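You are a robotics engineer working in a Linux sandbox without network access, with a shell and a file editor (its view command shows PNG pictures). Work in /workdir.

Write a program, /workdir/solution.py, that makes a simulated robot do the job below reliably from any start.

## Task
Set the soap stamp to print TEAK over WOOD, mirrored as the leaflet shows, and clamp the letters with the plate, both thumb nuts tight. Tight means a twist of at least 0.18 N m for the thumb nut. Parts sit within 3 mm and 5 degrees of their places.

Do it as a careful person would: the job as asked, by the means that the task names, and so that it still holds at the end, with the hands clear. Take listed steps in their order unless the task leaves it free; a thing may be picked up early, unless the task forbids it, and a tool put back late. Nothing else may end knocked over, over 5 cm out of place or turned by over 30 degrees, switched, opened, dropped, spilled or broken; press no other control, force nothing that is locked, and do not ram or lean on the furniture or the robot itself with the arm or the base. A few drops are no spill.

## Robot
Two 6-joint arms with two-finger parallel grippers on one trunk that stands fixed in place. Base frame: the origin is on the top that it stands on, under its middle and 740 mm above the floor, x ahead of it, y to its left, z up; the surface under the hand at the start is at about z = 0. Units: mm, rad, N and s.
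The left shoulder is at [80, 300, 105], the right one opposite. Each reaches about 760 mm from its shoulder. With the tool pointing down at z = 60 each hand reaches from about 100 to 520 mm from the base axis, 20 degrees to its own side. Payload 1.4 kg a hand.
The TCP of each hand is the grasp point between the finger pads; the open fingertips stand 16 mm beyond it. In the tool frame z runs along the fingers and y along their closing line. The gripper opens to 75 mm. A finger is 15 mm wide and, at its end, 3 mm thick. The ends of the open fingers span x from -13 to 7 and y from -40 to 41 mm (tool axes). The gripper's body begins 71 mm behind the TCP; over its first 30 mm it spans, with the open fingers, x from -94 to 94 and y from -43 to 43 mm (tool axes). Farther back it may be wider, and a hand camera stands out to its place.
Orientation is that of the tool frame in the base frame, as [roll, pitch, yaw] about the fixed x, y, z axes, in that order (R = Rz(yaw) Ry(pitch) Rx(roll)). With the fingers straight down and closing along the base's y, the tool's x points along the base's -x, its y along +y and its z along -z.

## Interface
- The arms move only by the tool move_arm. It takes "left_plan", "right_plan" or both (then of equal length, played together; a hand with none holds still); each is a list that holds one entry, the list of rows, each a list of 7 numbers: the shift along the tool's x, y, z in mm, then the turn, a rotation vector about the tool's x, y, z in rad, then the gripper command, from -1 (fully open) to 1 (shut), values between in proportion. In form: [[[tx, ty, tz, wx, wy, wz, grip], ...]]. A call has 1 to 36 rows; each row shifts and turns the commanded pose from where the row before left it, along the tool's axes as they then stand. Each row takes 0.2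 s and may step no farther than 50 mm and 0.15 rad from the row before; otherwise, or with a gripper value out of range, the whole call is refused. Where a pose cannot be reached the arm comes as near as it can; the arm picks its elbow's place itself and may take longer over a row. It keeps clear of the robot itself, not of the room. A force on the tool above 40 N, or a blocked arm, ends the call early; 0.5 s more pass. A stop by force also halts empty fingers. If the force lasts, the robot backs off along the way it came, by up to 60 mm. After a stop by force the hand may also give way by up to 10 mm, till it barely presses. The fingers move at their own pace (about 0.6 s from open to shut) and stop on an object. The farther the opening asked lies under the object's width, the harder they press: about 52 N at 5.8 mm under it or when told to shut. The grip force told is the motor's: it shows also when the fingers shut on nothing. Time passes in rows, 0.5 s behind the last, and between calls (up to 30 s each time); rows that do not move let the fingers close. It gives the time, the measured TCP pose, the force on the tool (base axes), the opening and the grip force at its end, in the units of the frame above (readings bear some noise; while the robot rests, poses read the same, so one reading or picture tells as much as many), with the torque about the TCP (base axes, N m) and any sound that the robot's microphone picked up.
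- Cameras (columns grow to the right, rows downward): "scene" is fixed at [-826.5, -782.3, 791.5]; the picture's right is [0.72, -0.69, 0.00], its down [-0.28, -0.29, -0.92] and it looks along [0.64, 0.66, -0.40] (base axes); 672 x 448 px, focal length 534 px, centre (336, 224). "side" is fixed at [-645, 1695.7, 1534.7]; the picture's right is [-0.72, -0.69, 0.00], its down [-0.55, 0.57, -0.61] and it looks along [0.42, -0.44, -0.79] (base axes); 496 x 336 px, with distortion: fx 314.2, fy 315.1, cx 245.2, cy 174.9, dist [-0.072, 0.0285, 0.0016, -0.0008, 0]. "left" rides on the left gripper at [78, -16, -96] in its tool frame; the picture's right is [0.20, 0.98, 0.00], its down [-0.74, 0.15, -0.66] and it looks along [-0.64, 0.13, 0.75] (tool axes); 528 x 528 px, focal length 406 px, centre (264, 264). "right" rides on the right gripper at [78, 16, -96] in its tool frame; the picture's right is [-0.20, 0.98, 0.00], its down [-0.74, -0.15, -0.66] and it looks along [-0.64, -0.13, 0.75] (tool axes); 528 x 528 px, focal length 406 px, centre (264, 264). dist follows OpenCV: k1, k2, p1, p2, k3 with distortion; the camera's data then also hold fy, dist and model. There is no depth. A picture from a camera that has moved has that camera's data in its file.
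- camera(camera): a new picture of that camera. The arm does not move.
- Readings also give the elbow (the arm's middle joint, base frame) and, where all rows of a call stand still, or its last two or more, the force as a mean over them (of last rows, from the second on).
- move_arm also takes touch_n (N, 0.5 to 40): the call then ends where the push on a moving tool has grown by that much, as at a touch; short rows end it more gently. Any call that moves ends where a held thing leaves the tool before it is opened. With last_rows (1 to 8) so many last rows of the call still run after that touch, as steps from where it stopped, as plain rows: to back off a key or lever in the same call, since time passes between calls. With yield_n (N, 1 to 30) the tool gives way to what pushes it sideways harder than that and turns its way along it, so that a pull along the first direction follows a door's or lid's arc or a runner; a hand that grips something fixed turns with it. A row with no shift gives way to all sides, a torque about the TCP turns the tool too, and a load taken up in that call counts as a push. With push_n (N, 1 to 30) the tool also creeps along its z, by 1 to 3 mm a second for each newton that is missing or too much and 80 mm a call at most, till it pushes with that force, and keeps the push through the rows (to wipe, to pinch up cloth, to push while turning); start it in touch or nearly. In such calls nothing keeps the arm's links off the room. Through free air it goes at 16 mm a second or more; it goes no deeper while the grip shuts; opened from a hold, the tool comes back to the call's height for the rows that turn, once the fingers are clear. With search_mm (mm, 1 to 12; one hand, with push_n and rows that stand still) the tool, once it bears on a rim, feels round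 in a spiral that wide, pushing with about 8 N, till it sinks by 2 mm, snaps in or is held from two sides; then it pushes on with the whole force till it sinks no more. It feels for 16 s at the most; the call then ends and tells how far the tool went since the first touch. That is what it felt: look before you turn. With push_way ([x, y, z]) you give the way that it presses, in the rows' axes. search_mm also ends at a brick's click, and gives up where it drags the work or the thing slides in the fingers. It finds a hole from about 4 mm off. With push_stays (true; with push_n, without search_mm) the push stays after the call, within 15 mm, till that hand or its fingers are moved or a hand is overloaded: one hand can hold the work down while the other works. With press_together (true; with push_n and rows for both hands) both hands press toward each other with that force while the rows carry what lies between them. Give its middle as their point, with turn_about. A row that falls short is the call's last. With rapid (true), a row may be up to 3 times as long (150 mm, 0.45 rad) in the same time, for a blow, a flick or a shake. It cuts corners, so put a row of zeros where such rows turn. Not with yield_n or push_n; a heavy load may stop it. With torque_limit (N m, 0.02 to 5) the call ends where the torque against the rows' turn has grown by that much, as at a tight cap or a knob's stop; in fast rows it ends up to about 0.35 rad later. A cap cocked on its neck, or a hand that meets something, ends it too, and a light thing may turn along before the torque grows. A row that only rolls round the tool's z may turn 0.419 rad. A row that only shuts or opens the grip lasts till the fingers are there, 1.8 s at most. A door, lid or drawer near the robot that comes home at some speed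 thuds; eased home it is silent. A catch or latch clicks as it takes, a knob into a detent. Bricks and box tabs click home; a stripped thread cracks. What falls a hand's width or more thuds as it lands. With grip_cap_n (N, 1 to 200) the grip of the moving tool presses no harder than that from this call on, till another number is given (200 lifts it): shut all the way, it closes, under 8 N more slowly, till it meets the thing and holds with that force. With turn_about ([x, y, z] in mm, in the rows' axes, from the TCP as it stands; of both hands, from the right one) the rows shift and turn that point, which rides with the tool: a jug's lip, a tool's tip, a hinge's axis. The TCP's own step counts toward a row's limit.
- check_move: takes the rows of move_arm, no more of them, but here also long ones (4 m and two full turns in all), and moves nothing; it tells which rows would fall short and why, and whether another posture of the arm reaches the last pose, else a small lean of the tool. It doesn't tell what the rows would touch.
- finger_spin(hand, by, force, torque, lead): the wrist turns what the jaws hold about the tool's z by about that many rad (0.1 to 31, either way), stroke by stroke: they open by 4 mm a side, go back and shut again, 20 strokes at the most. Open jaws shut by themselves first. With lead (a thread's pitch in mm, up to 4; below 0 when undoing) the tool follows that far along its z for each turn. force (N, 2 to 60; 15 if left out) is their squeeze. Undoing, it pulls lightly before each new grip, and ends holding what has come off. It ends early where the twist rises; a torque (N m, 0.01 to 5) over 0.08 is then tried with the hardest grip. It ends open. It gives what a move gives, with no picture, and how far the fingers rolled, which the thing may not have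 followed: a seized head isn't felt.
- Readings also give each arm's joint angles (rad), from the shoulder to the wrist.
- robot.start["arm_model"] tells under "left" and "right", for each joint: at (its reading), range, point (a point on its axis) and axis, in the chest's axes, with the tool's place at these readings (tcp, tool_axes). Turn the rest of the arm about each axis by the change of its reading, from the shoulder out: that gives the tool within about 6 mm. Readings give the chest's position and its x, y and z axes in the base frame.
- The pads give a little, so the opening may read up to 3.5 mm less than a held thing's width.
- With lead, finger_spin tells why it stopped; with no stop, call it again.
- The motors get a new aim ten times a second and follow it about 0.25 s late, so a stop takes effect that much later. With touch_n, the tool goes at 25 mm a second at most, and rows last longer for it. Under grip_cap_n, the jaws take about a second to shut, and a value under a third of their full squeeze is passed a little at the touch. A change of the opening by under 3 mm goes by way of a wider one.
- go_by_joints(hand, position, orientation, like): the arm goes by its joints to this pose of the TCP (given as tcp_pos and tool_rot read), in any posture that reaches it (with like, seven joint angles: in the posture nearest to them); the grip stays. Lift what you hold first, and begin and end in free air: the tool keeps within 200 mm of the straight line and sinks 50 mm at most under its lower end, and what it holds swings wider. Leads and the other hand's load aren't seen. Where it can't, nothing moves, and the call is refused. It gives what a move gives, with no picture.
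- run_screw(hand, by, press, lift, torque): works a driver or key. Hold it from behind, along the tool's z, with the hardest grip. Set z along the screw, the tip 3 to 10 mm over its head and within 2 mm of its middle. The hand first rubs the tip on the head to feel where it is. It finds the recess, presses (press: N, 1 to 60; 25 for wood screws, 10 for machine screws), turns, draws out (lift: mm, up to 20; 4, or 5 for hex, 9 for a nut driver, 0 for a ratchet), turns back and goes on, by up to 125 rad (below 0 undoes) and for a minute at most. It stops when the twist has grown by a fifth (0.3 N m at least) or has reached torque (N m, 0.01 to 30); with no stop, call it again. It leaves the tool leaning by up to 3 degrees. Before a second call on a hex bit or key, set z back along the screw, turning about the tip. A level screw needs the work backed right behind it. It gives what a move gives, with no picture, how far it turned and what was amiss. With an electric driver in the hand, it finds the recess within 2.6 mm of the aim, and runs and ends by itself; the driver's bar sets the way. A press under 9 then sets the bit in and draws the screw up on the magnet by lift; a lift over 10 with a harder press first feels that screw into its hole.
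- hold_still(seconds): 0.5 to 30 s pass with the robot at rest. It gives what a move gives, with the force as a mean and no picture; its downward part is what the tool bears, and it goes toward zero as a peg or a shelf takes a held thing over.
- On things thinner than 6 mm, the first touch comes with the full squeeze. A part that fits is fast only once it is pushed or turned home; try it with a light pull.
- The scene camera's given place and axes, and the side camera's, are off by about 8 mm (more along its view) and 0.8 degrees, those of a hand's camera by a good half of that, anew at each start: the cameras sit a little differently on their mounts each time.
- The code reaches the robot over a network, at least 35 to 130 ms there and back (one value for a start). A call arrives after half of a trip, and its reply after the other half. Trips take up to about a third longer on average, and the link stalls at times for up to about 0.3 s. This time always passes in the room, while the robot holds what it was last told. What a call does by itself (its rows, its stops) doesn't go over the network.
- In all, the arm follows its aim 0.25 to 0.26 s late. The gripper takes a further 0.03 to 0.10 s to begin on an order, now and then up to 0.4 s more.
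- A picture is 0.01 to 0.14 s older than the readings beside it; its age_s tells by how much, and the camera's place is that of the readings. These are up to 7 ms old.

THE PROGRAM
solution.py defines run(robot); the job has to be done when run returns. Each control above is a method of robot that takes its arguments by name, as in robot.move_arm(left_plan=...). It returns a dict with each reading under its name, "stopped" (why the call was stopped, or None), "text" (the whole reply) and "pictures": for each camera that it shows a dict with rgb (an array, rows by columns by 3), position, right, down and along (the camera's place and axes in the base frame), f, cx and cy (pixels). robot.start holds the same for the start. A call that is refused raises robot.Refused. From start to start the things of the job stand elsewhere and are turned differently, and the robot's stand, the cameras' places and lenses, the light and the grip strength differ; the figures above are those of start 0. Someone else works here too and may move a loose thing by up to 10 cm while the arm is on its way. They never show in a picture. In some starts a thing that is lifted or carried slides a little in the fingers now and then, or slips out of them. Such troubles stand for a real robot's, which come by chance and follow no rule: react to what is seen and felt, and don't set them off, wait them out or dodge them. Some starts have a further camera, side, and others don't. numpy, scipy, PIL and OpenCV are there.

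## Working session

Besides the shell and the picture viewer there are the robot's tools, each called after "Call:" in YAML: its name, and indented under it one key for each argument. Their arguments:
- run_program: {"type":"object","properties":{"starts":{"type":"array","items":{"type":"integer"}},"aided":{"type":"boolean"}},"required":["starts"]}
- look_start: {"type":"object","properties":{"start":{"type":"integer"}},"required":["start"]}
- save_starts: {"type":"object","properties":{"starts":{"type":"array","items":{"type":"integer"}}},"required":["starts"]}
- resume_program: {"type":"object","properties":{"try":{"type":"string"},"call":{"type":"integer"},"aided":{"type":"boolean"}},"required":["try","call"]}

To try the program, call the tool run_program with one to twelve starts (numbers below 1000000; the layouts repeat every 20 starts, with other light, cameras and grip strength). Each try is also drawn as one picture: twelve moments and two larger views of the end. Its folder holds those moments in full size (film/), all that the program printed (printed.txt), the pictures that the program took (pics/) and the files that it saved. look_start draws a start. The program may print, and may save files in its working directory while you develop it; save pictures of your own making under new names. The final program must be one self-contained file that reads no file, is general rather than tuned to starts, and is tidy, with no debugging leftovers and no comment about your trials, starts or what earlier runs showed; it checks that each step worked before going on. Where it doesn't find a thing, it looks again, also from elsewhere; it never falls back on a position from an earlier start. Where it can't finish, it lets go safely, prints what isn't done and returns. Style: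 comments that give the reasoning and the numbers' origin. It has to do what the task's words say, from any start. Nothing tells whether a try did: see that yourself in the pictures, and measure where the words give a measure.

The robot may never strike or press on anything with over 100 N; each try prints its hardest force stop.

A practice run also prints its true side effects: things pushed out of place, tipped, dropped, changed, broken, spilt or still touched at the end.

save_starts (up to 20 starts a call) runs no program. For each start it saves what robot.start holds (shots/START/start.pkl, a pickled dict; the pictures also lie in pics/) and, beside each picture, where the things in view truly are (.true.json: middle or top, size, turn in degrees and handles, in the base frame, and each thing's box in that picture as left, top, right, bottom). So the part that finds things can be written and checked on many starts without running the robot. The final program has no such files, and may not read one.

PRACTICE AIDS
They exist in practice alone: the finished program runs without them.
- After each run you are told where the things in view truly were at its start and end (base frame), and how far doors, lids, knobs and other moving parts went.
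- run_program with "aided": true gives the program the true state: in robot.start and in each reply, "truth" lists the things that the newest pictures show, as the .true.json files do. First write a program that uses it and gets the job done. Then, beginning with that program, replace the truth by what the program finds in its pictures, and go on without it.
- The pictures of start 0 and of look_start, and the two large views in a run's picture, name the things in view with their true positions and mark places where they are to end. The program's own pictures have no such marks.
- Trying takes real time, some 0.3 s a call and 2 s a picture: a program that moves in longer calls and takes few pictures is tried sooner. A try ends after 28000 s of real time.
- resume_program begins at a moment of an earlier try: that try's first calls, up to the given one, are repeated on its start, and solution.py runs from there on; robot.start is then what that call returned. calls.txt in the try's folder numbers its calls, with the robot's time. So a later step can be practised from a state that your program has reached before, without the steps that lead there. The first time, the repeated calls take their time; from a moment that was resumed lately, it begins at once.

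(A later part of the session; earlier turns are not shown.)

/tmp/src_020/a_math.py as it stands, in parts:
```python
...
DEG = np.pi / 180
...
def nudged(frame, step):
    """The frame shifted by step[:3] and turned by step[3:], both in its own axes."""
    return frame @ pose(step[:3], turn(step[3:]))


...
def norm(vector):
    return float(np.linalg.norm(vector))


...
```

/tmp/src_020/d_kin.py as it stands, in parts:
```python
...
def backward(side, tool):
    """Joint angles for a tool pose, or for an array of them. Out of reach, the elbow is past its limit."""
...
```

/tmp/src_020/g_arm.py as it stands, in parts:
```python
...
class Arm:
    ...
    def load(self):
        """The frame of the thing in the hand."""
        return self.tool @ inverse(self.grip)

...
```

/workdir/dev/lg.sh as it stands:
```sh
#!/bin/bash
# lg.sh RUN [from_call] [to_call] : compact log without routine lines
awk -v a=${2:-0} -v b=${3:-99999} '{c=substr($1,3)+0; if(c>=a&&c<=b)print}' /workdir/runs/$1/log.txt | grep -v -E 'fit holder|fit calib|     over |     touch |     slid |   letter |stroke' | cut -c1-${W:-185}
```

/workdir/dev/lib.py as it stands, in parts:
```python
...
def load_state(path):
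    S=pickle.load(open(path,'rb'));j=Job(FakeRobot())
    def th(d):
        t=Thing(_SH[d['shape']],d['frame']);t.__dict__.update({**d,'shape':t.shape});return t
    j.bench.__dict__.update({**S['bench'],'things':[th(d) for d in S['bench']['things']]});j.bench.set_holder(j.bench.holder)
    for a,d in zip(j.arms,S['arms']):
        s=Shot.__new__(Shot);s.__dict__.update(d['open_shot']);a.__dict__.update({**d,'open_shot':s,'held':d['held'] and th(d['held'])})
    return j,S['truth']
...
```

```bash
cd /workdir; grep -h "LAG" runs/02[0-3]_*/log.txt | awk '{print}' | wc -l; grep "LAG" runs/02[0-3]_*/log.txt | cut -c6-150 | grep -v "023_start109" | head -60; grep -n "LAG" dev/hook.py; ls runs/023_start109; sed -n 311,316p runs/023_start109/calls.txt | cut -c1-400
```

```text
262
020_start40/log.txt:[c61 p28 t130]   LAG right [-4.59 -4.23  0.1 ] [ 1.02 -0.88  0.38] [-2.  -2.3 -0.1]
020_start40/log.txt:[c128 p48 t260]   LAG left [-2.68 -2.81  5.24] [ 0.5  -1.02  0.16] [ 1.7 -1.3  8.2]
020_start40/log.txt:[c244 p78 t464]   LAG left [ 3.14 -5.23  0.14] [-0.59 -1.06  0.13] [ 1.9 -3.1 -0.9]
020_start45/log.txt:[c112 p45 t217]   LAG right [-4.03 -4.84  0.54] [ 0.82  0.73 -0.04] [-2.9 -2.5  0.1]
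020_start45/log.txt:[c221 p73 t425]   LAG left [ 2.19 -0.46  8.22] [-1.09 -0.08  0.14] [-1.5  0.  10.6]
020_start45/log.txt:[c223 p73 t432]   LAG left [ 4.82 -6.09  0.78] [-0.81 -0.96  0.34] [ 1.  -1.2  1.9]
020_start45/log.txt:[c224 p73 t438]   LAG left [ 1.49 -0.36  7.72] [-1.6  -0.31  0.23] [-2.4  0.8 13.8]
020_start45/log.txt:[c391 p104 t811]   LAG right [4.18 5.03 0.27] [ 0.4  -1.66 -0.02] [-1.9 -1.8  0.6]
020_start49/log.txt:[c200 p66 t375]   LAG left [-1.13  0.55  6.16] [ 0.41 -0.14  0.05] [ 1.3  0.5 10.2]
020_start49/log.txt:[c276 p85 t522]   LAG left [ 3.91 -4.7  -0.11] [-0.88 -0.91  0.27] [ 2.3 -2.  -0.7]
020_start49/log.txt:[c277 p85 t528]   LAG left [ 2.39 -0.44  6.42] [-1.16 -0.27 -0.49] [-1.8  0.8  9.6]
020_start51/log.txt:[c195 p64 t382]   LAG left [ 4.64 -3.79  1.46] [ 1.01 -1.24 -0.19] [ 0.5 -1.   1.4]
020_start51/log.txt:[c196 p64 t388]   LAG left [ 0.3  -1.21  8.69] [ 1.07 -1.18 -0.21] [-1.9  1.4 13.5]
020_start51/log.txt:[c250 p79 t494]   LAG left [ 4.49 -4.05 -0.15] [-0.58 -1.15  0.03] [ 1.4 -2.1 -0.1]
020_start51/log.txt:[c290 p92 t583]   LAG right [-2.17  5.01  7.89] [ 1.1  -0.66 -0.01] [-4.7  5.4 14.1]
020_start51/log.txt:[c291 p92 t585]   LAG right [-2.3   4.81  6.74] [ 0.87 -0.46 -0.15] [-1.3 -0.6  0.9]
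020_start51/log.txt:[c292 p92 t587]   LAG right [ 1.9  -2.59 -5.08] [-0.63  0.3  -0.29] [-1.6 -1.7 -0.3]
020_start52/log.txt:[c156 p53 t310]   LAG left [-0.27 -0.55  7.04] [-0.02 -0.48  0.13] [ 0.7 -1.5 19.1]
020_start52/log.txt:[c237 p75 t440]   LAG left [ 5.01 -3.15  2.31] [-1.   -0.59  0.29] [ 1.  -1.1  2.3]
020_start52/log.txt:[c238 p75 t446]   LAG left [ 2.5  -0.06  8.78] [-1.13 -0.41 -0.21] [-2.2  0.  24.6]
020_start53/log.txt:[c101 p39 t207]   LAG left [-1.14 -1.45  8.94] [-0.07 -0.74 -0.08] [ 0.   0.8 10.9]
020_start54/log.txt:[c211 p67 t406]   LAG left [2.4  0.66 7.19] [-0.59  0.28 -0.14] [-1.9  1.5  8.6]
020_start54/log.txt:[c213 p67 t413]   LAG left [ 4.94 -4.53  1.42] [-0.62 -0.74 -0.06] [ 2.3 -1.2  0.9]
020_start54/log.txt:[c214 p67 t419]   LAG left [1.8  0.66 6.79] [-0.65 -0.14 -0.01] [-1.7  2.1  9.6]
020_start54/log.txt:[c222 p68 t437]   LAG left [ 1.04 -0.06  7.45] [-0.81 -0.49  0.15] [-2.7  2.7  8.9]
020_start54/log.txt:[c224 p68 t444]   LAG left [ 4.6  -4.13  1.49] [-1.04 -1.1   0.43] [-0.3  1.4 -0.4]
020_start54/log.txt:[c225 p68 t450]   LAG left [1.34 0.64 7.65] [-1.04 -0.43  0.16] [-1.5  2.9  7. ]
020_start54/log.txt:[c232 p69 t463]   LAG left [ 4.99 -3.65  1.61] [-0.83 -1.05  0.28] [ 2.1 -1.9  1.5]
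020_start54/log.txt:[c233 p69 t469]   LAG left [ 2.22 -0.93  7.39] [-0.79 -0.76  0.19] [-1.   2.6  7.9]
020_start54/log.txt:[c235 p69 t476]   LAG left [ 6.57 -3.8   1.63] [-0.61 -1.29  0.07] [ 2.2 -1.9  1. ]
020_start54/log.txt:[c236 p69 t482]   LAG left [2.52 0.27 7.39] [-0.79 -0.87  0.18] [-2.   2.   7.2]
020_start54/log.txt:[c244 p70 t500]   LAG left [0.65 2.41 7.11] [-0.33 -0.18 -0.32] [-2.   2.2  8.5]
020_start54/log.txt:[c247 p70 t513]   LAG left [-1.45  2.31  7.11] [-0.26  0.1  -0.24] [ 0.1  0.6 11.4]
020_start54/log.txt:[c254 p71 t525]   LAG left [ 4.91 -6.39  2.11] [-0.94 -1.4   0.3 ] [ 1.8 -3.9 -0.5]
020_start54/log.txt:[c255 p71 t532]   LAG left [ 1.61 -2.83  7.2 ] [-0.88 -1.24  0.38] [-2.2  3.1  5.9]
020_start55/log.txt:[c79 p33 t163]   LAG left [-1.    0.94  6.18] [-0.07 -0.38 -0.14] [ 2.8 -2.2 17.6]
020_start55/log.txt:[c176 p59 t336]   LAG left [ 0.51 -0.96  8.84] [ 0.63 -0.58 -0.17] [-2.3  1.7  9. ]
020_start55/log.txt:[c178 p59 t343]   LAG left [ 4.72 -3.92  0.43] [ 0.63 -0.64 -0.27] [ 1.8 -2.6 -0.3]
020_start55/log.txt:[c210 p67 t408]   LAG right [ 6.89  0.82 -0.85] [ 1.16 -0.53  0.07] [4.2 0.6 0.4]
020_start56/log.txt:[c192 p64 t373]   LAG left [ 5.57 -3.65  1.6 ] [-0.96 -0.82  0.23] [ 2.5 -4.9  3.1]
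020_start57/log.txt:[c207 p68 t388]   LAG left [ 6.07 -3.41  1.02] [-1.21 -0.73 -0.06] [ 1.6 -2.2  3.4]
020_start57/log.txt:[c208 p68 t394]   LAG left [ 3.16 -0.89  8.36] [-1.06  0.1   0.03] [-2.6 -0.8 16.3]
020_start57/log.txt:[c210 p68 t401]   LAG left [ 7.25 -4.91  0.81] [-1.56 -0.62 -0.05] [ 1.2 -1.7  3.3]
020_start57/log.txt:[c211 p68 t407]   LAG left [ 2.96 -0.39  8.06] [-1.28 -0.47  0.02] [-2.4 -1.  17.4]
020_start57/log.txt:[c218 p69 t420]   LAG left [ 5.61 -3.92  0.86] [-1.12 -0.83 -0.  ] [ 0.8 -1.5  3. ]
020_start57/log.txt:[c219 p69 t426]   LAG left [ 2.78 -1.09  8.27] [-1.52  0.04 -0.03] [-2.6 -1.3 15.4]
020_start57/log.txt:[c221 p69 t432]   LAG left [ 6.8  -5.03  0.75] [-1.58 -0.71  0.01] [ 0.9 -2.9  2.7]
020_start57/log.txt:[c222 p69 t439]   LAG left [ 2.38 -0.89  8.27] [-1.63 -0.36  0.07] [-2.4 -0.7 17.4]
020_start57/log.txt:[c264 p79 t523]   LAG left [ 5.51 -2.99  1.07] [-1.25 -0.64  0.16] [ 1.3 -1.5  1. ]
020_start57/log.txt:[c265 p79 t529]   LAG left [ 2.26 -0.53  8.41] [-1.18 -0.31  0.21] [-2.5 -0.8 15.2]
020_start57/log.txt:[c267 p79 t536]   LAG left [ 6.6  -4.58  0.97] [-0.98 -0.62 -0.01] [ 2.1 -2.   3.3]
020_start57/log.txt:[c268 p79 t542]   LAG left [ 2.06 -0.13  8.31] [-1.4  -0.48  0.21] [-1.9 -1.9 18. ]
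020_start57/log.txt:[c276 p80 t561]   LAG left [ 1.69 -0.42  8.39] [-0.89  0.22  0.05] [-3.  -0.9 14.9]
020_start57/log.txt:[c278 p80 t568]   LAG left [ 4.1  -4.49  0.57] [-0.77 -0.93 -0.07] [ 1.7 -1.4  0.6]
020_start58/log.txt:[c108 p42 t231]   LAG left [-3.42 -1.6   6.52] [ 0.81  0.79 -0.15] [-2.4  1.9  9.4]
020_start58/log.txt:[c243 p77 t475]   LAG left [ 5.58 -4.17  1.13] [-1.35 -0.91  0.1 ] [ 2.4 -2.   1.5]
020_start58/log.txt:[c244 p77 t481]   LAG left [ 2.81 -1.1   8.53] [-1.43 -0.26  0.14] [-2.8 -0.1 12.2]
020_start58/log.txt:[c246 p77 t488]   LAG left [ 5.28 -5.07  1.23] [-0.93 -0.77 -0.1 ] [ 1.4 -2.2  0.3]
020_start58/log.txt:[c247 p77 t494]   LAG left [ 0.91 -1.7   5.83] [-0.59 -0.65 -0.28] [-2.   1.5  8.6]
020_start59/log.txt:[c82 p37 t180]   LAG left [ 2.59 -2.76 14.99] [ 0.02 -1.53 -0.2 ] [-4.5  6.2 21.6]
75:        arm,lag,r=a;_LAG.append((_L['calls'],arm.side,arm.aim.copy(),lag,bool(r['stopped']),arm.held is not None,arm.force.copy()))
76:        if norm(lag[:3])>6: P('  LAG',arm.side,arm.aim[:3,:3]@lag[:3],lag[3:]/DEG,arm.force)
79:_run=run;_LAG=[];_META=[]
90:    pickle.dump((_LAG,_META),open('meta.pkl','wb'))
calls.txt
film
film.png
log.txt
meta.pkl
o015_calib.jpg
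o016_calib.jpg
o017_calib.jpg
o018_calib.jpg
o019_calib.jpg
o020_calib.jpg
o021_calib.jpg
o022_calib.jpg
o023_calib.jpg
o024_calib.jpg
o027_hold.jpg
o028_hold.jpg
o031_hold.jpg
o032_hold.jpg
o032_holder.jpg
o033_holder.jpg
o042_hold.jpg
o050_hold.jpg
o051_hold.jpg
o056_hold.jpg
o057_hold.jpg
o062_hold.jpg
o063_hold.jpg
o063_holder.jpg
o064_holder.jpg
o067_hold.jpg
o068_hold.jpg
o071_hold.jpg
o072_hold.jpg
o072_holder.jpg
o073_holder.jpg
o077_hold.jpg
o078_hold.jpg
o081_hold.jpg
o082_hold.jpg
o082_holder.jpg
o083_holder.jpg
o086_hold.jpg
o087_hold.jpg
o087_holder.jpg
o088_holder.jpg
o091_hold.jpg
o092_hold.jpg
o092_holder.jpg
o093_holder.jpg
o096_hold.jpg
o097_hold.jpg
o102_hold.jpg
o103_hold.jpg
o103_holder.jpg
o104_holder.jpg
o108_hold.jpg
o109_hold.jpg
o112_hold.jpg
o113_hold.jpg
o113_holder.jpg
o114_holder.jpg
o115_holder.jpg
o116_holder.jpg
o117_plate.jpg
o118_plate.jpg
o119_hold.jpg
o120_hold.jpg
o121_hold.jpg
o122_hold.jpg
o123_hold.jpg
o124_holder.jpg
o124_seated.jpg
o127_hold.jpg
o128_hold.jpg
o128_holder.jpg
o131_hold.jpg
o132_hold.jpg
o132_holder.jpg
pics
printed.txt
solution.py
state_letters.pkl
state_plate.pkl
state_survey.pkl
311 689.8 s move_arm
312 695.2 s move_arm
313 701.2 s move_arm
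314 705.5 s move_arm
315 710.5 s move_arm
316 710.6 s camera
```

```bash
cd /workdir; cat > /tmp/l1.py <<'EOF'
def dbg(*a):pass
exec(open('/workdir/dev/lib.py').read())
import glob
np.set_printoptions(precision=1,suppress=True,linewidth=160)
j,_=load_state('/workdir/runs/023_start109/state_survey.pkl')
for a in j.arms: print(a.side,a.errors[:6]/DEG)
L,M=pickle.load(open('/workdir/runs/023_start109/meta.pkl','rb'))
for c,side,aim,lag,st,held,f in L:
    if c in (313,315,317,340,341,342): print(c,side,backward(side,aim)/DEG,(backward(side,nudged(aim,lag))-backward(side,aim))/DEG,f)
# largest j4 reading per run/arm and the lag when commanded high
for d in sorted(glob.glob('/workdir/runs/02[1-3]_*')):
    try: L,M=pickle.load(open(d+'/meta.pkl','rb'));j,_=load_state(d+'/state_survey.pkl')
    except Exception: continue
    for a in j.arms:
        q=np.array([np.r_[backward(s,aim),backward(s,nudged(aim,lag))] for c,s,aim,lag,st,h,f in L if s==a.side and norm(lag[:3])<40])/DEG
        hi=q[q[:,3]>82]
        if len(hi) and (hi[:,3]-hi[:,9]).max()>1.0: print(d[-12:],a.side,'err4 %.1f'%(a.errors[3]/DEG),'max read %.1f'%q[:,9].max(),'max cmd %.1f'%q[:,3].max(),'short',(hi[:,3]-hi[:,9]).max().round(1))
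EOF
python3 /tmp/l1.py
```

```text
right [-1.2  0.9 -0.2  5.4 -1.1 -0.3]
left [1.5 0.2 0.4 0.8 1.5 1.3]
313 right [ 69.   50.   37.9  86.   90.4 -51.9] [-0.1  1.  -2.2 -1.8  0.  -0.1] [ 1.   1.6 -0.2]
315 right [ 58.1  28.2  72.2  62.1  69.2 -60.4] [ 0.   1.  -2.8  3.3 -1.6  1.3] [1.1 0.1 1. ]
317 right [ 61.3  29.8  80.3  48.6  71.7 -49.2] [-0.  -0.1 -0.7  1.6 -1.3  0.7] [-1.3 -2.2 -0.3]
340 right [ 39.3  49.7  39.3  85.4  90.8 -16.6] [ 0.1  0.1 -0.9 -4.6 -0.  -0. ] [-3.  -3.5 -2. ]
341 right [36.3 36.  58.6 77.4 98.2 70.2] [-0.   1.3 -2.7  6.   0.4 -0.1] [ 0.4 -1.3 -1. ]
342 right [  42.8   32.3   65.4   76.6   90.4 -103.1] [ 0.1 -0.4  0.9  0.4  0.2  0.5] [1.6 0.6 0.4]
/022_start81 left err4 -0.1 max read 86.8 max cmd 86.6 short 1.0
/022_start82 left err4 -0.7 max read 85.3 max cmd 85.0 short 1.0
/022_start83 right err4 1.4 max read 85.3 max cmd 85.9 short 1.3
/022_start91 left err4 1.7 max read 86.1 max cmd 85.7 short 1.4
/022_start95 left err4 1.8 max read 85.1 max cmd 84.7 short 1.1
/022_start96 left err4 1.0 max read 85.7 max cmd 85.2 short 1.2
023_start100 right err4 -0.6 max read 85.7 max cmd 85.7 short 1.2
023_start109 right err4 5.4 max read 85.3 max cmd 86.0 short 4.6
023_start117 right err4 -1.6 max read 86.9 max cmd 86.7 short 1.2
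```

```bash
cd /workdir; cat > /tmp/l2.py <<'EOF'
def dbg(*a):pass
exec(open('/workdir/dev/lib.py').read())
import glob
np.set_printoptions(precision=1,suppress=True,linewidth=160)
L,M=pickle.load(open('/workdir/runs/023_start109/meta.pkl','rb'))
for c,side,aim,lag,st,held,f in L:
    q=backward(side,aim)/DEG
    if side=='right' and (q[3]>77 or 326<c<344): print(c,side,q,(backward(side,nudged(aim,lag))-backward(side,aim))/DEG,f)
for d in sorted(glob.glob('/workdir/runs/02[0-3]_*')):
    try: j,_=load_state(d+'/state_survey.pkl')
    except Exception: continue
    for a in j.arms:
        if np.abs(a.errors[:6]).max()>3.3*DEG: print(d[-12:],a.side,a.errors[:6]/DEG)
EOF
python3 /tmp/l2.py; W=200 dev/lg.sh 023_start109 334 340;  grep -n "move_arm stop" runs/02[1-3]*/log.txt | grep -v torque | cut -c1-230 | head -20
```

```text
2 right [25.   3.  93.6 83.4 90.  -0. ] [-0.3  0.1  0.2 -0.2 -0.1 -0. ] [1.3 1.  0.8]
4 right [50.   3.  93.6 83.4 90.   0. ] [ 0.   0.3 -0.1  0.1  0.1 -0.2] [-0.7 -0.1  0. ]
6 right [75.   3.  93.6 83.4 90.   0. ] [-0.1 -0.4  0.5 -0.1 -0.1 -0.1] [0.9 0.5 0. ]
8 right [ 65.  -21.4 118.5  83.   90.    0. ] [ 0.4  0.1 -0.5  0.2  0.1  0.3] [0.4 1.1 0.7]
10 right [ 35.  -21.4 118.5  83.   90.   -0. ] [ 0.8 -0.4 -0.2  0.3  0.3  0.5] [ 0.1  0.8 -0.2]
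12 right [  5.  -21.4 118.5  83.   90.    0. ] [ 0.1  0.2  0.1  0.   0.  -0.3] [ 0.4  0.5 -0.6]
27 right [-40.  -12.1 107.4  84.7  90.    0. ] [ 0.1 -0.   0.5 -0.6 -0.2  0.2] [-0.3  0.8 -0.2]
49 right [ 47.8  12.7 112.   83.1  96.6  -8.7] [-0.3 -0.1 -0.1 -0.2  0.  -0.3] [1.8 1.9 0.3]
86 right [-40.  -12.1 107.4  84.7  90.    0. ] [ 0.5  0.4 -0.4 -0.1  0.2  0. ] [ 0.3 -0.7  0.9]
94 right [-40.  -12.1 107.4  84.7  90.   -0. ] [ 0.   0.1 -0.   0.1 -0.4  0.2] [ 0.6  0.3 -0.5]
114 right [-40.  -12.1 107.4  84.7  90.    0. ] [-0.1 -0.1 -0.1 -0.   0.1 -0.4] [2.  0.3 0.5]
122 right [76.  38.7 63.7 85.4 86.4 16.9] [-0.1  0.1 -0.3 -0.1  0.1  0.2] [ 0.1 -1.3 -0.4]
168 right [ 46.2  42.4  57.9  79.1  85.8 -42.8] [-0.   0.2  0.1 -0.2  0.1  0.3] [2.8 1.3 0.5]
194 right [-40.  -12.1 107.4  84.7  90.    0. ] [ 0.3  0.2  0.  -0.2  0.   0.1] [-0.1 -0.4 -0.1]
297 right [-40.  -12.1 107.4  84.7  90.    0. ] [ 0.1 -0.1 -0.3  0.   0.2 -0.1] [ 0.6 -0.2  0.6]
313 right [ 69.   50.   37.9  86.   90.4 -51.9] [-0.1  1.  -2.2 -1.8  0.  -0.1] [ 1.   1.6 -0.2]
314 right [-40.  -12.1 107.4  84.7  90.    0. ] [ 48.1  27.3 -33.    0.2   2.8 -23.7] [1.7 0.5 0.1]
328 right [ 52.5  16.7  95.7  45.7  86.3 -38.1] [ 0.1 -0.3 -0.1  0.5 -0.   0.3] [ 0.8 -1.1 -0.5]
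330 right [ 50.7  16.8  96.9  45.4  85.1 -40. ] [ 0.1 -0.1 -0.2  0.4  0.2  0.3] [-1.   0.6 -0.2]
331 right [ 50.7  17.2  98.7  43.2  85.2 -40. ] [ 0.1 -0.4 -0.5  0.9  0.2  0.3] [-1.5  1.4  9.6]
332 right [ 52.2  17.2  98.   43.8  85.5 -38.5] [ 0.   0.  -0.1  0.3  1.  -0.3] [ 1.4 -1.5  0. ]
333 right [ 47.7  17.  100.4  41.4  77.6 -41. ] [ 0.  -0.4 -0.2  0.3  0.6  0.3] [ 0.2 -0.2  6.9]
334 right [ 45.3  17.  100.6  41.4  73.6 -42.4] [ 0.2 -0.4 -0.1  0.1  0.4  0.4] [-0.2 -0.6  9.2]
335 right [ 45.6  16.6 100.4  41.5  74.  -42. ] [-0.  -0.1 -0.   0.  -0.   0.1] [-0.7  0.   3.9]
336 right [ 45.6  16.6 100.4  41.5  74.  -42. ] [-0.  -0.2  0.1 -0.1 -0.   0.1] [0.4 1.2 0.6]
337 right [ 44.7  14.8  98.8  45.1  73.7 -42.7] [-0.1  0.1  0.4 -0.4  0.1  0. ] [-0.5  0.1 -0.8]
338 right [ 44.5  14.1  93.4  51.3  73.8 -42.8] [ 0.2 -0.   0.  -0.   0.   0.1] [-0.1  0.4 -0.1]
340 right [ 39.3  49.7  39.3  85.4  90.8 -16.6] [ 0.1  0.1 -0.9 -4.6 -0.  -0. ] [-3.  -3.5 -2. ]
341 right [36.3 36.  58.6 77.4 98.2 70.2] [-0.   1.3 -2.7  6.   0.4 -0.1] [ 0.4 -1.3 -1. ]
342 right [  42.8   32.3   65.4   76.6   90.4 -103.1] [ 0.1 -0.4  0.9  0.4  0.2  0.5] [1.6 0.6 0.4]
358 right [ 73.9  34.   61.8  78.   90.2 -91.4] [-0.1  0.1 -0.2  0.1 -0.1  0.1] [0.6 4.  1.2]
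415 right [-40.  -12.1 107.4  84.7  90.    0. ] [ 0.5 -0.1 -0.2  0.1  0.2  0. ] [ 1.4 -0.9 -0.7]
546 right [-40.  -12.1 107.4  84.7  90.   -0. ] [ 0.3  1.  -0.9  0.   0.1 -0. ] [ 0.3 -0.8  0.9]
/020_start45 right [-1.4  0.7 -0.5  3.4 -1.7  2. ]
/020_start49 right [-1.   1.2 -0.6  5.5 -1.1 -0.3]
/020_start55 left [0.7 0.5 0.3 2.  2.  3.3]
/020_start56 left [ 1.   1.4 -0.2  0.9  3.7 -1.9]
/020_start59 left [-0.2  0.7  0.7  1.1 -2.  -3.7]
/021_start62 left [ 0.1  1.2  0.3 -0.5 -1.5 -3.3]
/021_start63 right [-2.   1.   0.3  1.   0.6 -7.3]
/021_start63 left [ 0.7  0.6 -0.1 -4.3 -1.7 -2.8]
/021_start70 left [ 1.8  0.3  0.6 -4.9  3.   5.8]
/022_start83 right [-1.3  1.3 -0.2  1.4  0.5 -7.6]
/022_start83 left [ 1.2  0.9  0.2 -4.6 -2.1 -2.5]
/022_start89 right [-1.2  0.9 -0.5  5.6 -1.1 -0.4]
/022_start90 left [ 1.7  0.9 -0.5 -4.2  3.   5.5]
/022_start96 left [ 1.1  1.1 -0.1  1.   3.9 -2.1]
023_start109 right [-1.2  0.9 -0.2  5.4 -1.1 -0.3]
[c334 p103 t742]     straight [ 0.34  0.78 -7.59] f [ 0.56 -0.29  9.2 ]
[c339 p104 t747] PLAN brass D 1.72 w4.5 [403. -49.  26.] yaw 55 tilt 0 | true  d  d=[ 0.4  1.8 -0.4] yaw 57.0 tilt 0
[c339 p104 t747]      right relay 28.0 1.2 [0. 0. 0.] grip [-1.5  0.  36. ] z [ 0.  0. -1.] joints [ 39.  47.  56.  72.  91. -17.] cpu 112
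[c340 p104 t751]   LAG right [16.81 14.91  2.13] [ 1.5  -5.18 -0.07] [-3.  -3.5 -2. ]
[c340 p104 t751] SETBACK the arm does not get there
[c340 p104 t751] PLAN brass D 1.72 w4.5 [403. -49.  26.] yaw 55 tilt 0 | true  d  d=[ 0.4  1.8 -0.4] yaw 57.0 tilt 0
[c340 p104 t751]      right relay 28.0 1.2 [0. 0. 0.] grip [ 0.   3.  35.7] z [-0.   -0.14 -0.99] joints [35. 36. 73. 63. 98. 69.] cpu 113
runs/021_start61/log.txt:74:[c119 p44 t219] move_arm stop: None | heard: thud
runs/021_start62/log.txt:85:[c132 p49 t230] move_arm stop: None | heard: thud
runs/021_start62/log.txt:94:[c149 p53 t273] move_arm stop: None | heard: thud
runs/021_start63/log.txt:75:[c117 p46 t221] move_arm stop: None | heard: thud
runs/021_start63/log.txt:84:[c129 p49 t239] move_arm stop: None | heard: thud
runs/021_start64/log.txt:85:[c133 p48 t254] move_arm stop: None | left hand out of reach, approached as far as the arm can: row 4 (row 4: joint 4 at its end (1 is at the shoulder); short by 6.0 mm and 0.0 rad)
runs/021_start65/log.txt:210:[c308 p107 t415] move_arm stop: None | left hand out of reach, approached as far as the arm can: row 4 (row 4: joint 4 at its end (1 is at the shoulder); short by 6.0 mm and 0.0 rad)
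runs/021_start65/log.txt:220:[c323 p111 t442] move_arm stop: None | left hand out of reach, approached as far as the arm can: row 4 (row 4: joint 4 at its end (1 is at the shoulder); short by 6.0 mm and 0.0 rad)
runs/021_start66/log.txt:72:[c115 p43 t207] move_arm stop: None | right hand out of reach, approached as far as the arm can: row 3 (row 3: joint 4 at its end (1 is at the shoulder); short by 10.0 mm and 0.0 rad)
runs/021_start66/log.txt:82:[c131 p47 t237] move_arm stop: None | left hand out of reach, approached as far as the arm can: row 3 (row 3: joint 4 at its end (1 is at the shoulder); short by 4.0 mm and 0.0 rad)
runs/021_start66/log.txt:85:[c132 p47 t238] move_arm stop: None | heard: thud
runs/021_start68/log.txt:90:[c136 p49 t248] move_arm stop: None | heard: thud, thud
runs/021_start70/log.txt:91:[c140 p51 t261] move_arm stop: None | heard: thud
runs/021_start70/log.txt:103:[c153 p55 t292] move_arm stop: stopped in row 34 (right hand): the held thing left the tool; the commanded pose is now the measured one | stopped in row 34 (right hand): the held thing left the tool; t
runs/021_start75/log.txt:93:[c144 p53 t274] move_arm stop: None | left hand out of reach, approached as far as the arm can: row 4 (row 4: joint 4 at its end (1 is at the shoulder); short by 15.0 mm and 0.017 rad)
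runs/021_start78/log.txt:81:[c124 p46 t221] move_arm stop: None | heard: thud
runs/021_start78/log.txt:90:[c141 p50 t262] move_arm stop: None | heard: thud
runs/021_start78/log.txt:137:[c246 p66 t545] move_arm stop: stopped in row 9 (left hand): the held thing left the tool; the commanded pose is now the measured one | stopped in row 9 (left hand): the held thing left the tool; the c
runs/022_start80/log.txt:212:[c313 p87 t651] move_arm stop: stopped in row 19 (right hand): the held thing left the tool; the commanded pose is now the measured one | stopped in row 19 (right hand): the held thing left the tool; t
runs/022_start82/log.txt:55:[c108 p43 t229] move_arm stop: stopped in row 10 (right hand): the held thing left the tool; the commanded pose is now the measured one | stopped in row 10 (right hand): the held thing left the tool; th
```

```bash
cd /workdir; cat > /tmp/l3.py <<'EOF'
def dbg(*a):pass
exec(open('/workdir/dev/lib.py').read())
import glob
np.set_printoptions(precision=1,suppress=True,linewidth=160)
for d in sorted(glob.glob('/workdir/runs/02[0-3]_*')):
    try: L,M=pickle.load(open(d+'/meta.pkl','rb'))
    except Exception: continue
    n=0
    for c,side,aim,lag,st,held,f in L:
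        q=backward(side,aim)/DEG
        if q[2]<44 and q[3]>82 and n<3: n+=1;print(d[-12:],c,side,q,(backward(side,nudged(aim,lag))-backward(side,aim))/DEG,f)
EOF
python3 /tmp/l3.py | head -50
```

```text
/020_start45 151 left [ 48.6  48.9  38.8  85.6  82.3 -41.9] [ 0.1  0.6 -1.   0.6  0.  -0.1] [-1.9  2.8 -1.7]
/020_start45 189 left [ 34.4  51.1  37.3  84.5  87.3 -27. ] [ 0.1 -0.5  0.6 -0.5 -0.2 -0.1] [-0.9  1.5 -0.4]
/020_start45 236 left [ 56.6  46.7  43.6  83.3  91.6 -34.6] [ 0.   0.3 -0.5  0.1  0.  -0.1] [-0.7  2.8 -0.7]
/020_start49 244 right [59.2 47.5 42.5 84.3 90.8 59.3] [-0.1 -0.3  0.4 -1.2  0.1  0.2] [-0.7 -0.6 -0.1]
/020_start49 264 left [35.9 53.9 41.7 82.7 80.1 89.9] [ 0.2 -0.5  0.7 -0.6  0.1  0.2] [ 2.5 -0.7  1. ]
/020_start51 161 left [ 24.2  57.   31.3  84.8  76.6 110.5] [ 0.1 -0.5  0.4 -0.3  0.2 -0.2] [-1.7  0.6  0.3]
/020_start53 108 left [ 40.1  52.2  32.8  84.   71.3 -45.2] [ 0.   1.2 -2.3  1.5  0.1  0.1] [ 0.2  0.3 -0.1]
/020_start53 164 left [ 50.4  57.2  35.8  82.6  88.  -37.1] [-0.1  1.2 -2.6  1.7 -0.1 -0. ] [-2.6  1.9 -1.3]
/020_start53 165 left [ 50.4  57.2  35.8  82.6  88.  -37.1] [-0.2  0.5 -1.   0.6 -0.2 -0. ] [ 2.1 -1.9  0.7]
/020_start55 149 left [ 31.4  46.4  41.9  83.4  82.3 -48.2] [ 0.1 -0.3  0.4 -0.3  0.3 -0.5] [-1.7  1.2 -0.7]
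/020_start55 183 left [45.5 51.6 34.  83.9 89.6 42.4] [ 0.   0.5 -1.4  0.8  0.1  0.2] [-1.4  0.7 -1.2]
/020_start55 202 left [ 50.1  49.9  37.9  84.6  88.  -43. ] [-0.   0.  -0.2  0.4 -0.1 -0. ] [ 3.7 -3.7  0.7]
/020_start59 208 left [ 40.3  46.   43.4  85.4  86.  -46.6] [-0.  -0.1  0.4 -0.  -0.1  0. ] [-0.8  0.1 -1.8]
/021_start62 157 right [ 66.   63.9  40.8  87.5 126.6 -70.5] [-0.1 -0.6  1.  -0.7  0.  -0.4] [0.5 0.7 1.7]
/021_start66 195 left [36.1 52.4 43.2 86.6 89.   0.2] [ 0.  -0.4  0.5 -0.3  0.1  1. ] [-1.9  0.9 -1.3]
/022_start80 136 left [ 43.4  51.   35.4  82.4  79.8 -42.8] [-0.1 -0.6  1.2 -0.9 -0.2 -0.2] [-2.   1.9 -1.2]
/022_start81 109 left [ 67.8  57.5  32.3  82.6 102.8  62.8] [-0.   0.6 -1.7  0.7 -0.2  0. ] [ 0.3 -0.3  0.5]
/022_start81 111 left [ 67.7  60.   26.6  86.3 103.   64.8] [ 0.1 -0.6  1.  -0.8  0.1 -0. ] [-1.1  2.1 -0.2]
/022_start81 115 left [ 67.1  59.   29.3  83.4 102.9  63.3] [ 0.   0.6 -0.9  0.7 -0.   0. ] [ 1.1 -1.3 -0.2]
/022_start82 157 left [ 17.   46.4  42.1  85.   87.4 -27.2] [-0.1  0.4 -0.3  0.3 -0.2  0.2] [ 2.7 -1.6  0.6]
/022_start83 251 left [ 48.5  50.6  35.9  85.2 104.6  49.8] [ 0.   0.6 -1.   0.3 -0.   0.1] [ 1.1 -0.3  0.4]
/022_start83 254 right [56.6 50.9 36.8 82.1 90.2 18.5] [-0.1 -1.1  2.3 -1.3 -0.3  0.1] [-0.8  0.8 -0.1]
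/022_start83 378 right [40.1 50.6 40.5 85.9 89.6 93. ] [-0.  -0.9  1.2 -0.7  0.  -0.1] [-0.1 -0.3  0.4]
/022_start88 68 left [ 47.1  54.6  28.   83.8 101.5  47.1] [ 0.1  0.8 -2.2  1.2 -0.   0.1] [-1.8  1.5 -0.2]
/022_start89 392 left [35.9 54.4 40.9 82.7 80.7 91.5] [ 0.1 -0.1  0.3 -0.2  0.2 -0. ] [ 2.8 -2.6  0.9]
/022_start90 176 right [-9.6 55.8 39.1 84.1 82.2 88.4] [-0.  -0.3  0.5 -0.4 -0.2 -0.1] [-3.6  0.8 -0.5]
/022_start90 178 right [-9.6 56.5 37.7 85.  82.2 86.6] [ 0.  -0.3  0.5 -0.4 -0.   0.3] [-0.8  0.8 -1.4]
/022_start90 182 right [-9.5 56.2 39.9 83.3 82.2 86.9] [-0.  -0.2  0.4 -0.2  0.   0.1] [0.1 0.4 0.3]
/022_start91 64 left [ 52.6  50.4  33.8  85.7  88.2 -21.7] [ 0.1  0.1 -0.5  0.4  0.1  0.3] [ 0.7 -0.5  1.3]
/022_start91 154 left [ 24.   55.4  34.2  82.9  76.5 110.9] [ 0.2  0.1 -0.2  0.3  0.2 -0.1] [ 2.9 -1.2  0.9]
/022_start91 288 left [ 60.5  53.9  28.   82.3  81.9 -33.5] [ 0.   0.2 -0.8  0.6  0.  -0.2] [ 0.3  1.7 -1.3]
/022_start94 323 left [ 19.8  60.7  30.1  86.4 103.9  71.8] [ 0.1  0.9 -2.5  1.7 -0.1 -0.2] [-0.7 -0.3  1. ]
/022_start94 325 left [ 35.6  55.6  42.1  83.8 116.  -89.5] [-0.2  0.   0.  -0.2  0.   0.2] [-1.7  0.6  0. ]
/022_start94 354 right [44.9 50.5 41.8 85.1 88.7 46.8] [-0.3  0.6 -1.2  0.1 -0.  -0.2] [-2.2 -2.2  0.2]
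/022_start95 151 left [ 31.1  46.3  42.6  82.7  81.7 -49.6] [ 0.1 -0.7  1.7 -1.1  0.2 -0.1] [-2.9  1.4 -0.9]
/022_start96 352 left [ 43.7  55.3  38.2  84.8  85.2 -28.9] [-0.   0.6 -1.5  0.8 -0.2 -0.6] [-1.9  1.4 -0.9]
/022_start96 353 left [ 43.7  55.6  37.5  85.2  85.1 -29.1] [ 0.  -0.4  0.8 -0.7  0.  -0.1] [ 2.4 -3.   2. ]
/022_start96 356 left [ 43.7  55.3  38.2  84.8  85.2 -28.9] [ 0.2 -0.   0.2 -0.1 -0.1  0. ] [-1.8  1.7  0.2]
023_start100 377 right [   0.3   43.9   36.6   82.9   72.9 -101.9] [ 0.1  0.1 -0.4 -0.1  0.2  0.4] [-2.  -0.1 -0.9]
023_start100 517 right [   0.3   43.9   36.6   82.9   72.9 -101.9] [-0.3  0.7 -1.2  0.6  0.1 -0.1] [-3.3  0.  -1.2]
023_start104 234 left [ 30.8  50.   39.6  84.2  74.5 -62.1] [ 0.  -0.7  0.7 -0.5  0.2  0.3] [-2.7  1.1 -0.5]
023_start105 411 right [48.3 53.  41.5 82.6 90.3 31.6] [-0.2 -0.1  0.2 -0.1  0.1  0.1] [1.5 2.  0.2]
023_start105 412 right [48.3 53.  41.6 82.6 90.4 31.6] [ 0.   0.4 -0.9  0.4 -0.1  0.2] [2.1 0.8 0.9]
023_start105 415 right [48.3 53.  41.6 82.6 90.3 31.6] [-0.1  0.4 -0.7  0.4 -0.1  0.1] [-1.5 -2.  -1.6]
023_start107 279 right [  58.8   48.8   43.4   85.    86.7 -103.8] [ 0.2  0.  -0.3  0.2 -0.   0.2] [-0.6 -1.2 -0.2]
023_start107 281 right [  59.3   48.5   43.7   85.1   86.3 -103.4] [ 0.1 -0.5  1.1 -0.6  0.   0.1] [-0.8 -2.2 -1.2]
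023_start109 313 right [ 69.   50.   37.9  86.   90.4 -51.9] [-0.1  1.  -2.2 -1.8  0.  -0.1] [ 1.   1.6 -0.2]
023_start109 340 right [ 39.3  49.7  39.3  85.4  90.8 -16.6] [ 0.1  0.1 -0.9 -4.6 -0.  -0. ] [-3.  -3.5 -2. ]
023_start113 345 right [41.3 49.2 42.9 83.3 89.  85.5] [-0.1  0.2  0.   0.  -0.3 -0.2] [2.1 1.4 0.4]
023_start113 352 right [41.6 55.9 36.5 82.2 87.7 55.9] [ 0.  -0.7  1.1 -0.7  0.3  0.5] [-2.7 -1.8  0. ]
```

View /workdir/runs/023_start109/film.png

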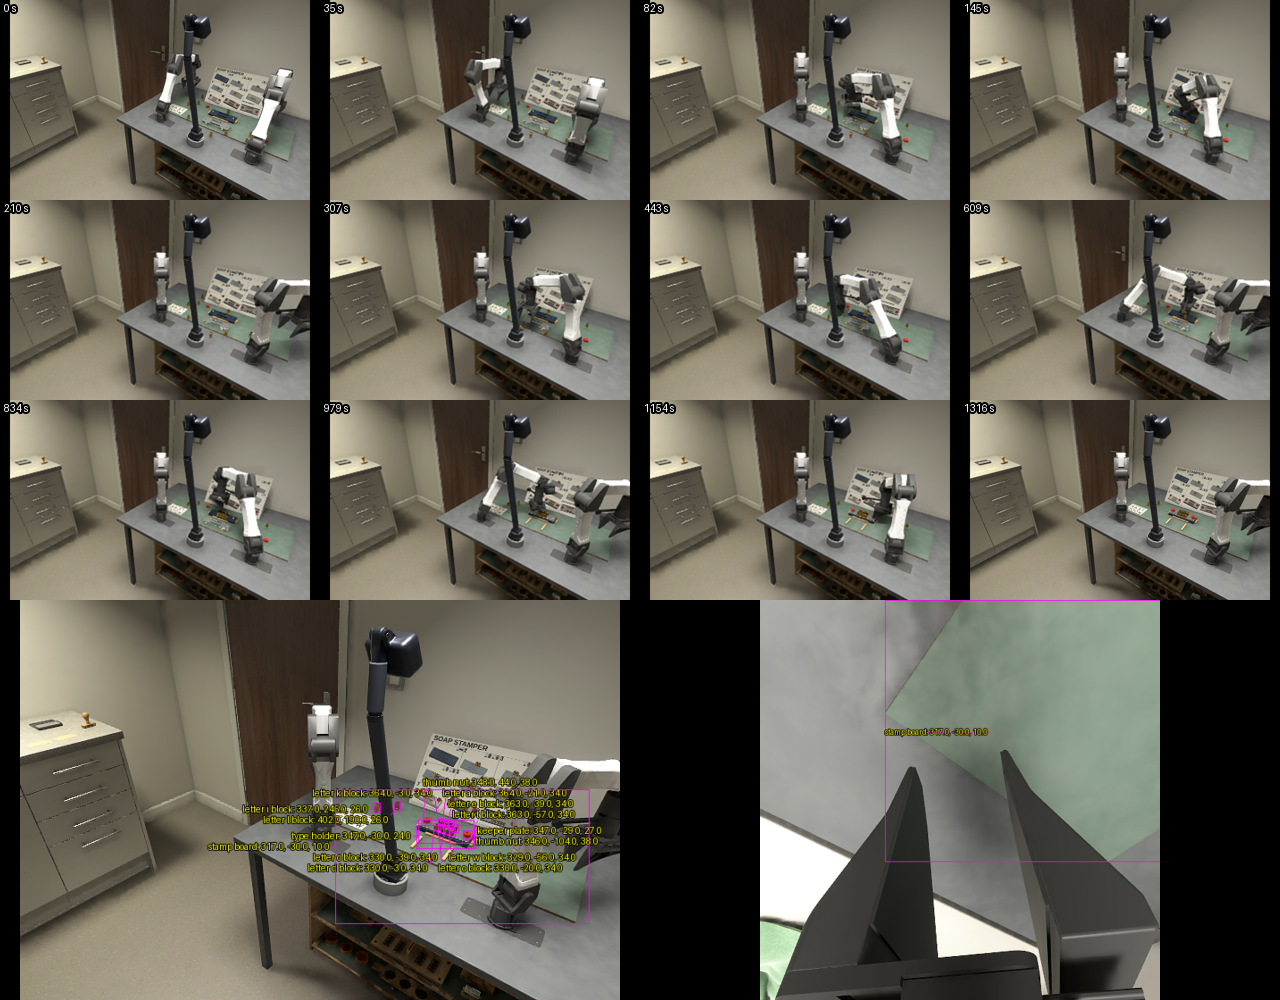

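```bash
cd /workdir; W=170 dev/lg.sh 023_start106 88 160 | grep -v "slip?"
```

```text
[c92 p37 t206] PLAN brass E 0.04 w3.9 [257. 164.  16.] yaw -29 tilt 90 | true  e  d=[-2.7 -1.  -0.8] yaw 170.0 tilt 90
[c92 p37 t206]      left relay 28.0 1.2 [0. 0. 0.] grip [16.6  0.  28.3] z [-0.99  0.    0.1 ] joints [ 29.  11. 116.  61.  88.  19.] cpu 53
[c94 p38 t211]   take E 0.04 w3.4 [-0.76  1.01  1.49] [ 0.14  0.   -0.  ] | true  e  d=[-4.   0.2 -1.6] yaw 170.0 tilt 90
[c96 p39 t214]   take L 0.06 w4.6 [0.43 1.13 1.25] [  0.    -0.87 180.  ] | true  e  d=[-3.8  0.2 -0.4] yaw 170.0 tilt 90
[c96 p39 t214] SETBACK it lies otherwise than it seemed to
[c96 p39 t214] PLAN brass L 0.06 w4.6 [256. 165.  17.] yaw 76 tilt 90 | true  e  d=[-3.8  0.2 -0.4] yaw 170.0 tilt 90
[c96 p39 t214]      left relay 28.0 1.2 [0. 0. 0.] grip [-16.3   0.   27.8] z [ 0.99 -0.   -0.1 ] joints [ 32.  -0. 126.  51.  92.  22.] cpu 56
[c98 p40 t219]   take L 0.02 w4.3 [ 0.55  0.22 -1.47] [ 0.93 -0.    0.  ] | true  e  d=[-2.3  0.  -0.9] yaw 170.0 tilt 90
[c100 p41 t222]   take L 0.02 w4.7 [ 0.61 -0.61 -2.11] [-0.05  0.    0.  ] | true  e  d=[-1.6  0.5 -1. ] yaw 170.0 tilt 90
[c102 p41 t226]   grip w 13.2 miss [-1.19 -0.81 -0.21] [ 0.21  0.1  -0.22] f [ 0.4 -1.3  2.8]
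[c104 p42 t227]   fit hold 0.90 19 [ 0.04  1.02 -0.01] [-0.49  1.01 -0.26]
[c106 p43 t233]   fit hold 0.76 19 [ 0.34  0.04 -0.05] [-0.12 -1.71  0.06]
[c107 p43 t236]   down at [349. 101.  33.] dz -1.42 f [ 0.9 -1.6  8.3]
[c115 p45 t249] PLAN brass L 0.09 w4.9 [354.  91.  15.] yaw -83 tilt 90 | true  e  d=[-1.1 -0.2 -1.8] yaw 102.0 tilt 90
[c115 p45 t249]      left relay 28.0 1.2 [0. 0. 0.] grip [-13.    0.   33.2] z [ 0.77 -0.   -0.64] joints [ 23.   7. 125.  23.  59. -44.] cpu 63
[c117 p46 t254]   take L 0.03 w3.1 [-1.02 -0.61 -0.59] [0.15 0.   0.  ] | true  e  d=[-0.3 -0.6 -0.7] yaw 102.0 tilt 90
[c119 p47 t256]   take E 0.39 w3.3 [-1.32  0.86 -0.96] [  -0.      0.02 -180.  ] | true  e  d=[-1.7 -1.3 -0.4] yaw 102.0 tilt 90
[c119 p47 t256] SETBACK it lies otherwise than it seemed to
[c119 p47 t256] PLAN brass E 0.39 w3.3 [354.  90.  17.] yaw 154 tilt 90 | true  e  d=[-1.7 -1.3 -0.4] yaw 102.0 tilt 90
[c119 p47 t256]      left relay 28.0 1.2 [0. 0. 0.] grip [13.   0.  33.2] z [-0.77  0.   -0.64] joints [ 24.   7. 125.  23.  59. -44.] cpu 64
[c121 p48 t259]   take E 0.05 w3.8 [-0.14  1.72  0.24] [-0.33  0.    0.  ] | true  e  d=[-0.  -0.6 -0.6] yaw 102.0 tilt 90
[c126 p50 t274] SETBACK it is not where it was
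[c126 p50 t274] PLAN brass E 0.05 w4.0 [353.  91.  17.] yaw -27 tilt 90 | true  e  d=[-1.9 -0.2  0.2] yaw 102.0 tilt 90
[c126 p50 t274]      left relay 28.0 1.2 [0. 0. 0.] grip [13.   0.  33.2] z [-0.77  0.   -0.64] joints [ 24.   6. 126.  22.  60. -43.] cpu 68
[c129 p51 t288]   take E 0.24 w3.1 [-0.69 -0.11 -1.72] [ -0.     2.27 179.99] | true  e  d=[-1.1 -1.7 -0.5] yaw 102.0 tilt 90
[c129 p51 t288] SETBACK it lies otherwise than it seemed to
[c129 p51 t288] PLAN brass E 0.24 w3.1 [354.  90.  17.] yaw -49 tilt 90 | true  e  d=[-1.1 -1.7 -0.5] yaw 102.0 tilt 90
[c129 p51 t288]      left relay 28.0 1.2 [0. 0. 0.] grip [-13.8   0.   32.4] z [ 0.83 -0.   -0.56] joints [ 26.   9. 120.  29.  64. -44.] cpu 68
[c131 p52 t291]   take E 0.55 w3.6 [ 0.24  0.36 -0.01] [ 0.18 -0.    0.  ] | true  e  d=[-1.4 -1.8 -0.7] yaw 102.0 tilt 90
[c133 p53 t294]   take E 0.15 w4.1 [ 0.38  0.37 -0.81] [   0.      0.03 -180.  ] | true  e  d=[-1.3 -2.6 -0.9] yaw 102.0 tilt 90
[c133 p53 t294] SETBACK it lies otherwise than it seemed to
[c133 p53 t294] PLAN brass E 0.15 w4.1 [354.  89.  16.] yaw 140 tilt 90 | true  e  d=[-1.3 -2.6 -0.9] yaw 102.0 tilt 90
[c133 p53 t294]      left relay 28.0 1.2 [0. 0. 0.] grip [13.   0.  33.2] z [-0.77  0.   -0.64] joints [ 24.   7. 125.  23.  59. -44.] cpu 70
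[c135 p54 t296]   take E 0.09 w3.2 [0.18 1.68 1.4 ] [   0.     -0.14 -180.  ] | true  e  d=[ 0.  -0.8 -0.7] yaw 102.0 tilt 90
[c135 p54 t296] SETBACK it lies otherwise than it seemed to
[c135 p54 t296] PLAN brass E 0.09 w3.2 [355.  91.  16.] yaw -61 tilt 90 | true  e  d=[ 0.  -0.8 -0.7] yaw 102.0 tilt 90
[c135 p54 t296]      left relay 28.0 1.2 [0. 0. 0.] grip [-13.8   0.   32.4] z [ 0.83 -0.   -0.56] joints [ 26.   9. 120.  30.  64. -44.] cpu 71
[c137 p55 t299]   take E 0.47 w4.4 [-0.09  1.62 -0.35] [-0.21 -0.    0.  ] | true  e  d=[-1.5 -1.6 -0.6] yaw 102.0 tilt 90
[c139 p56 t302]   take E 0.47 w4.1 [-1.11  1.1   1.98] [-7.45 -0.    0.  ] | true  e  d=[-3.7  0.1  0.4] yaw 102.0 tilt 90
[c141 p57 t304]   take E 0.28 w3.1 [ 1.02  0.83 -3.87] [   0.     -0.28 -180.  ] | true  e  d=[ 0.1 -4.8 -1.7] yaw 102.0 tilt 90
[c141 p57 t304] SETBACK it lies otherwise than it seemed to
[c141 p57 t304] PLAN brass E 0.28 w3.1 [355.  87.  15.] yaw 114 tilt 90 | true  e  d=[ 0.1 -4.8 -1.7] yaw 102.0 tilt 90
[c141 p57 t304]      left relay 28.0 1.2 [0. 0. 0.] grip [13.   0.  33.2] z [-0.77  0.   -0.64] joints [ 24.   7. 124.  22.  59. -44.] cpu 72
[c143 p58 t307]   take E 0.08 w3.5 [1.   1.01 3.84] [-0.14  0.    0.  ] | true  e  d=[ 0.2 -0.8 -0.7] yaw 102.0 tilt 90
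[c145 p59 t309]   take E 0.52 w3.9 [ 1.37 -0.69  4.41] [-0.59  0.    0.  ] | true  e  d=[-1.5 -0.6 -0.3] yaw 102.0 tilt 90
[c147 p59 t312]   grip w 13.0 miss [ 0.21  0.58 -0.03] [-0.05  0.05 -0.09] f [0.6 1.2 1.5]
[c149 p60 t313]   fit hold 0.64 29 [-0.06  0.67  0.67] [-0.76 -0.07  0.31]
[c151 p61 t319]   fit hold 0.87 33 [-1.03 -0.33 -4.33] [ 0.56 -1.46  0.04]
[c152 p61 t322]   down at [405. 116.  49.] dz -2.72 f [0.5 0.  1.8]
[c155 p61 t325] PLAN brass E 0.52 w2.0 [409. 121.  26.] yaw -120 tilt 0 | true  e  d=[-2.1  2.6  0.4] yaw -119.0 tilt 0
[c155 p61 t325]      left direct 28.0 1.2 [0. 0. 0.] grip [-11.3   0.   34.4] z [ 0.41  0.   -0.91] joints [ 21.  32.  82.  72.  66. -99.] cpu 74
[c157 p62 t329]   take E 1.45 w4.3 [ 1.39  0.77 -0.91] [-0.   -0.    2.15] | true  e  d=[-2.1  1.1 -0.6] yaw -119.0 tilt 0
[c159 p63 t332]   take E 1.58 w3.1 [ 2.35  1.14 -0.04] [-0.  -0.   1.7] | true  e  d=[-2.2  0.   0.3] yaw -119.0 tilt 0
```

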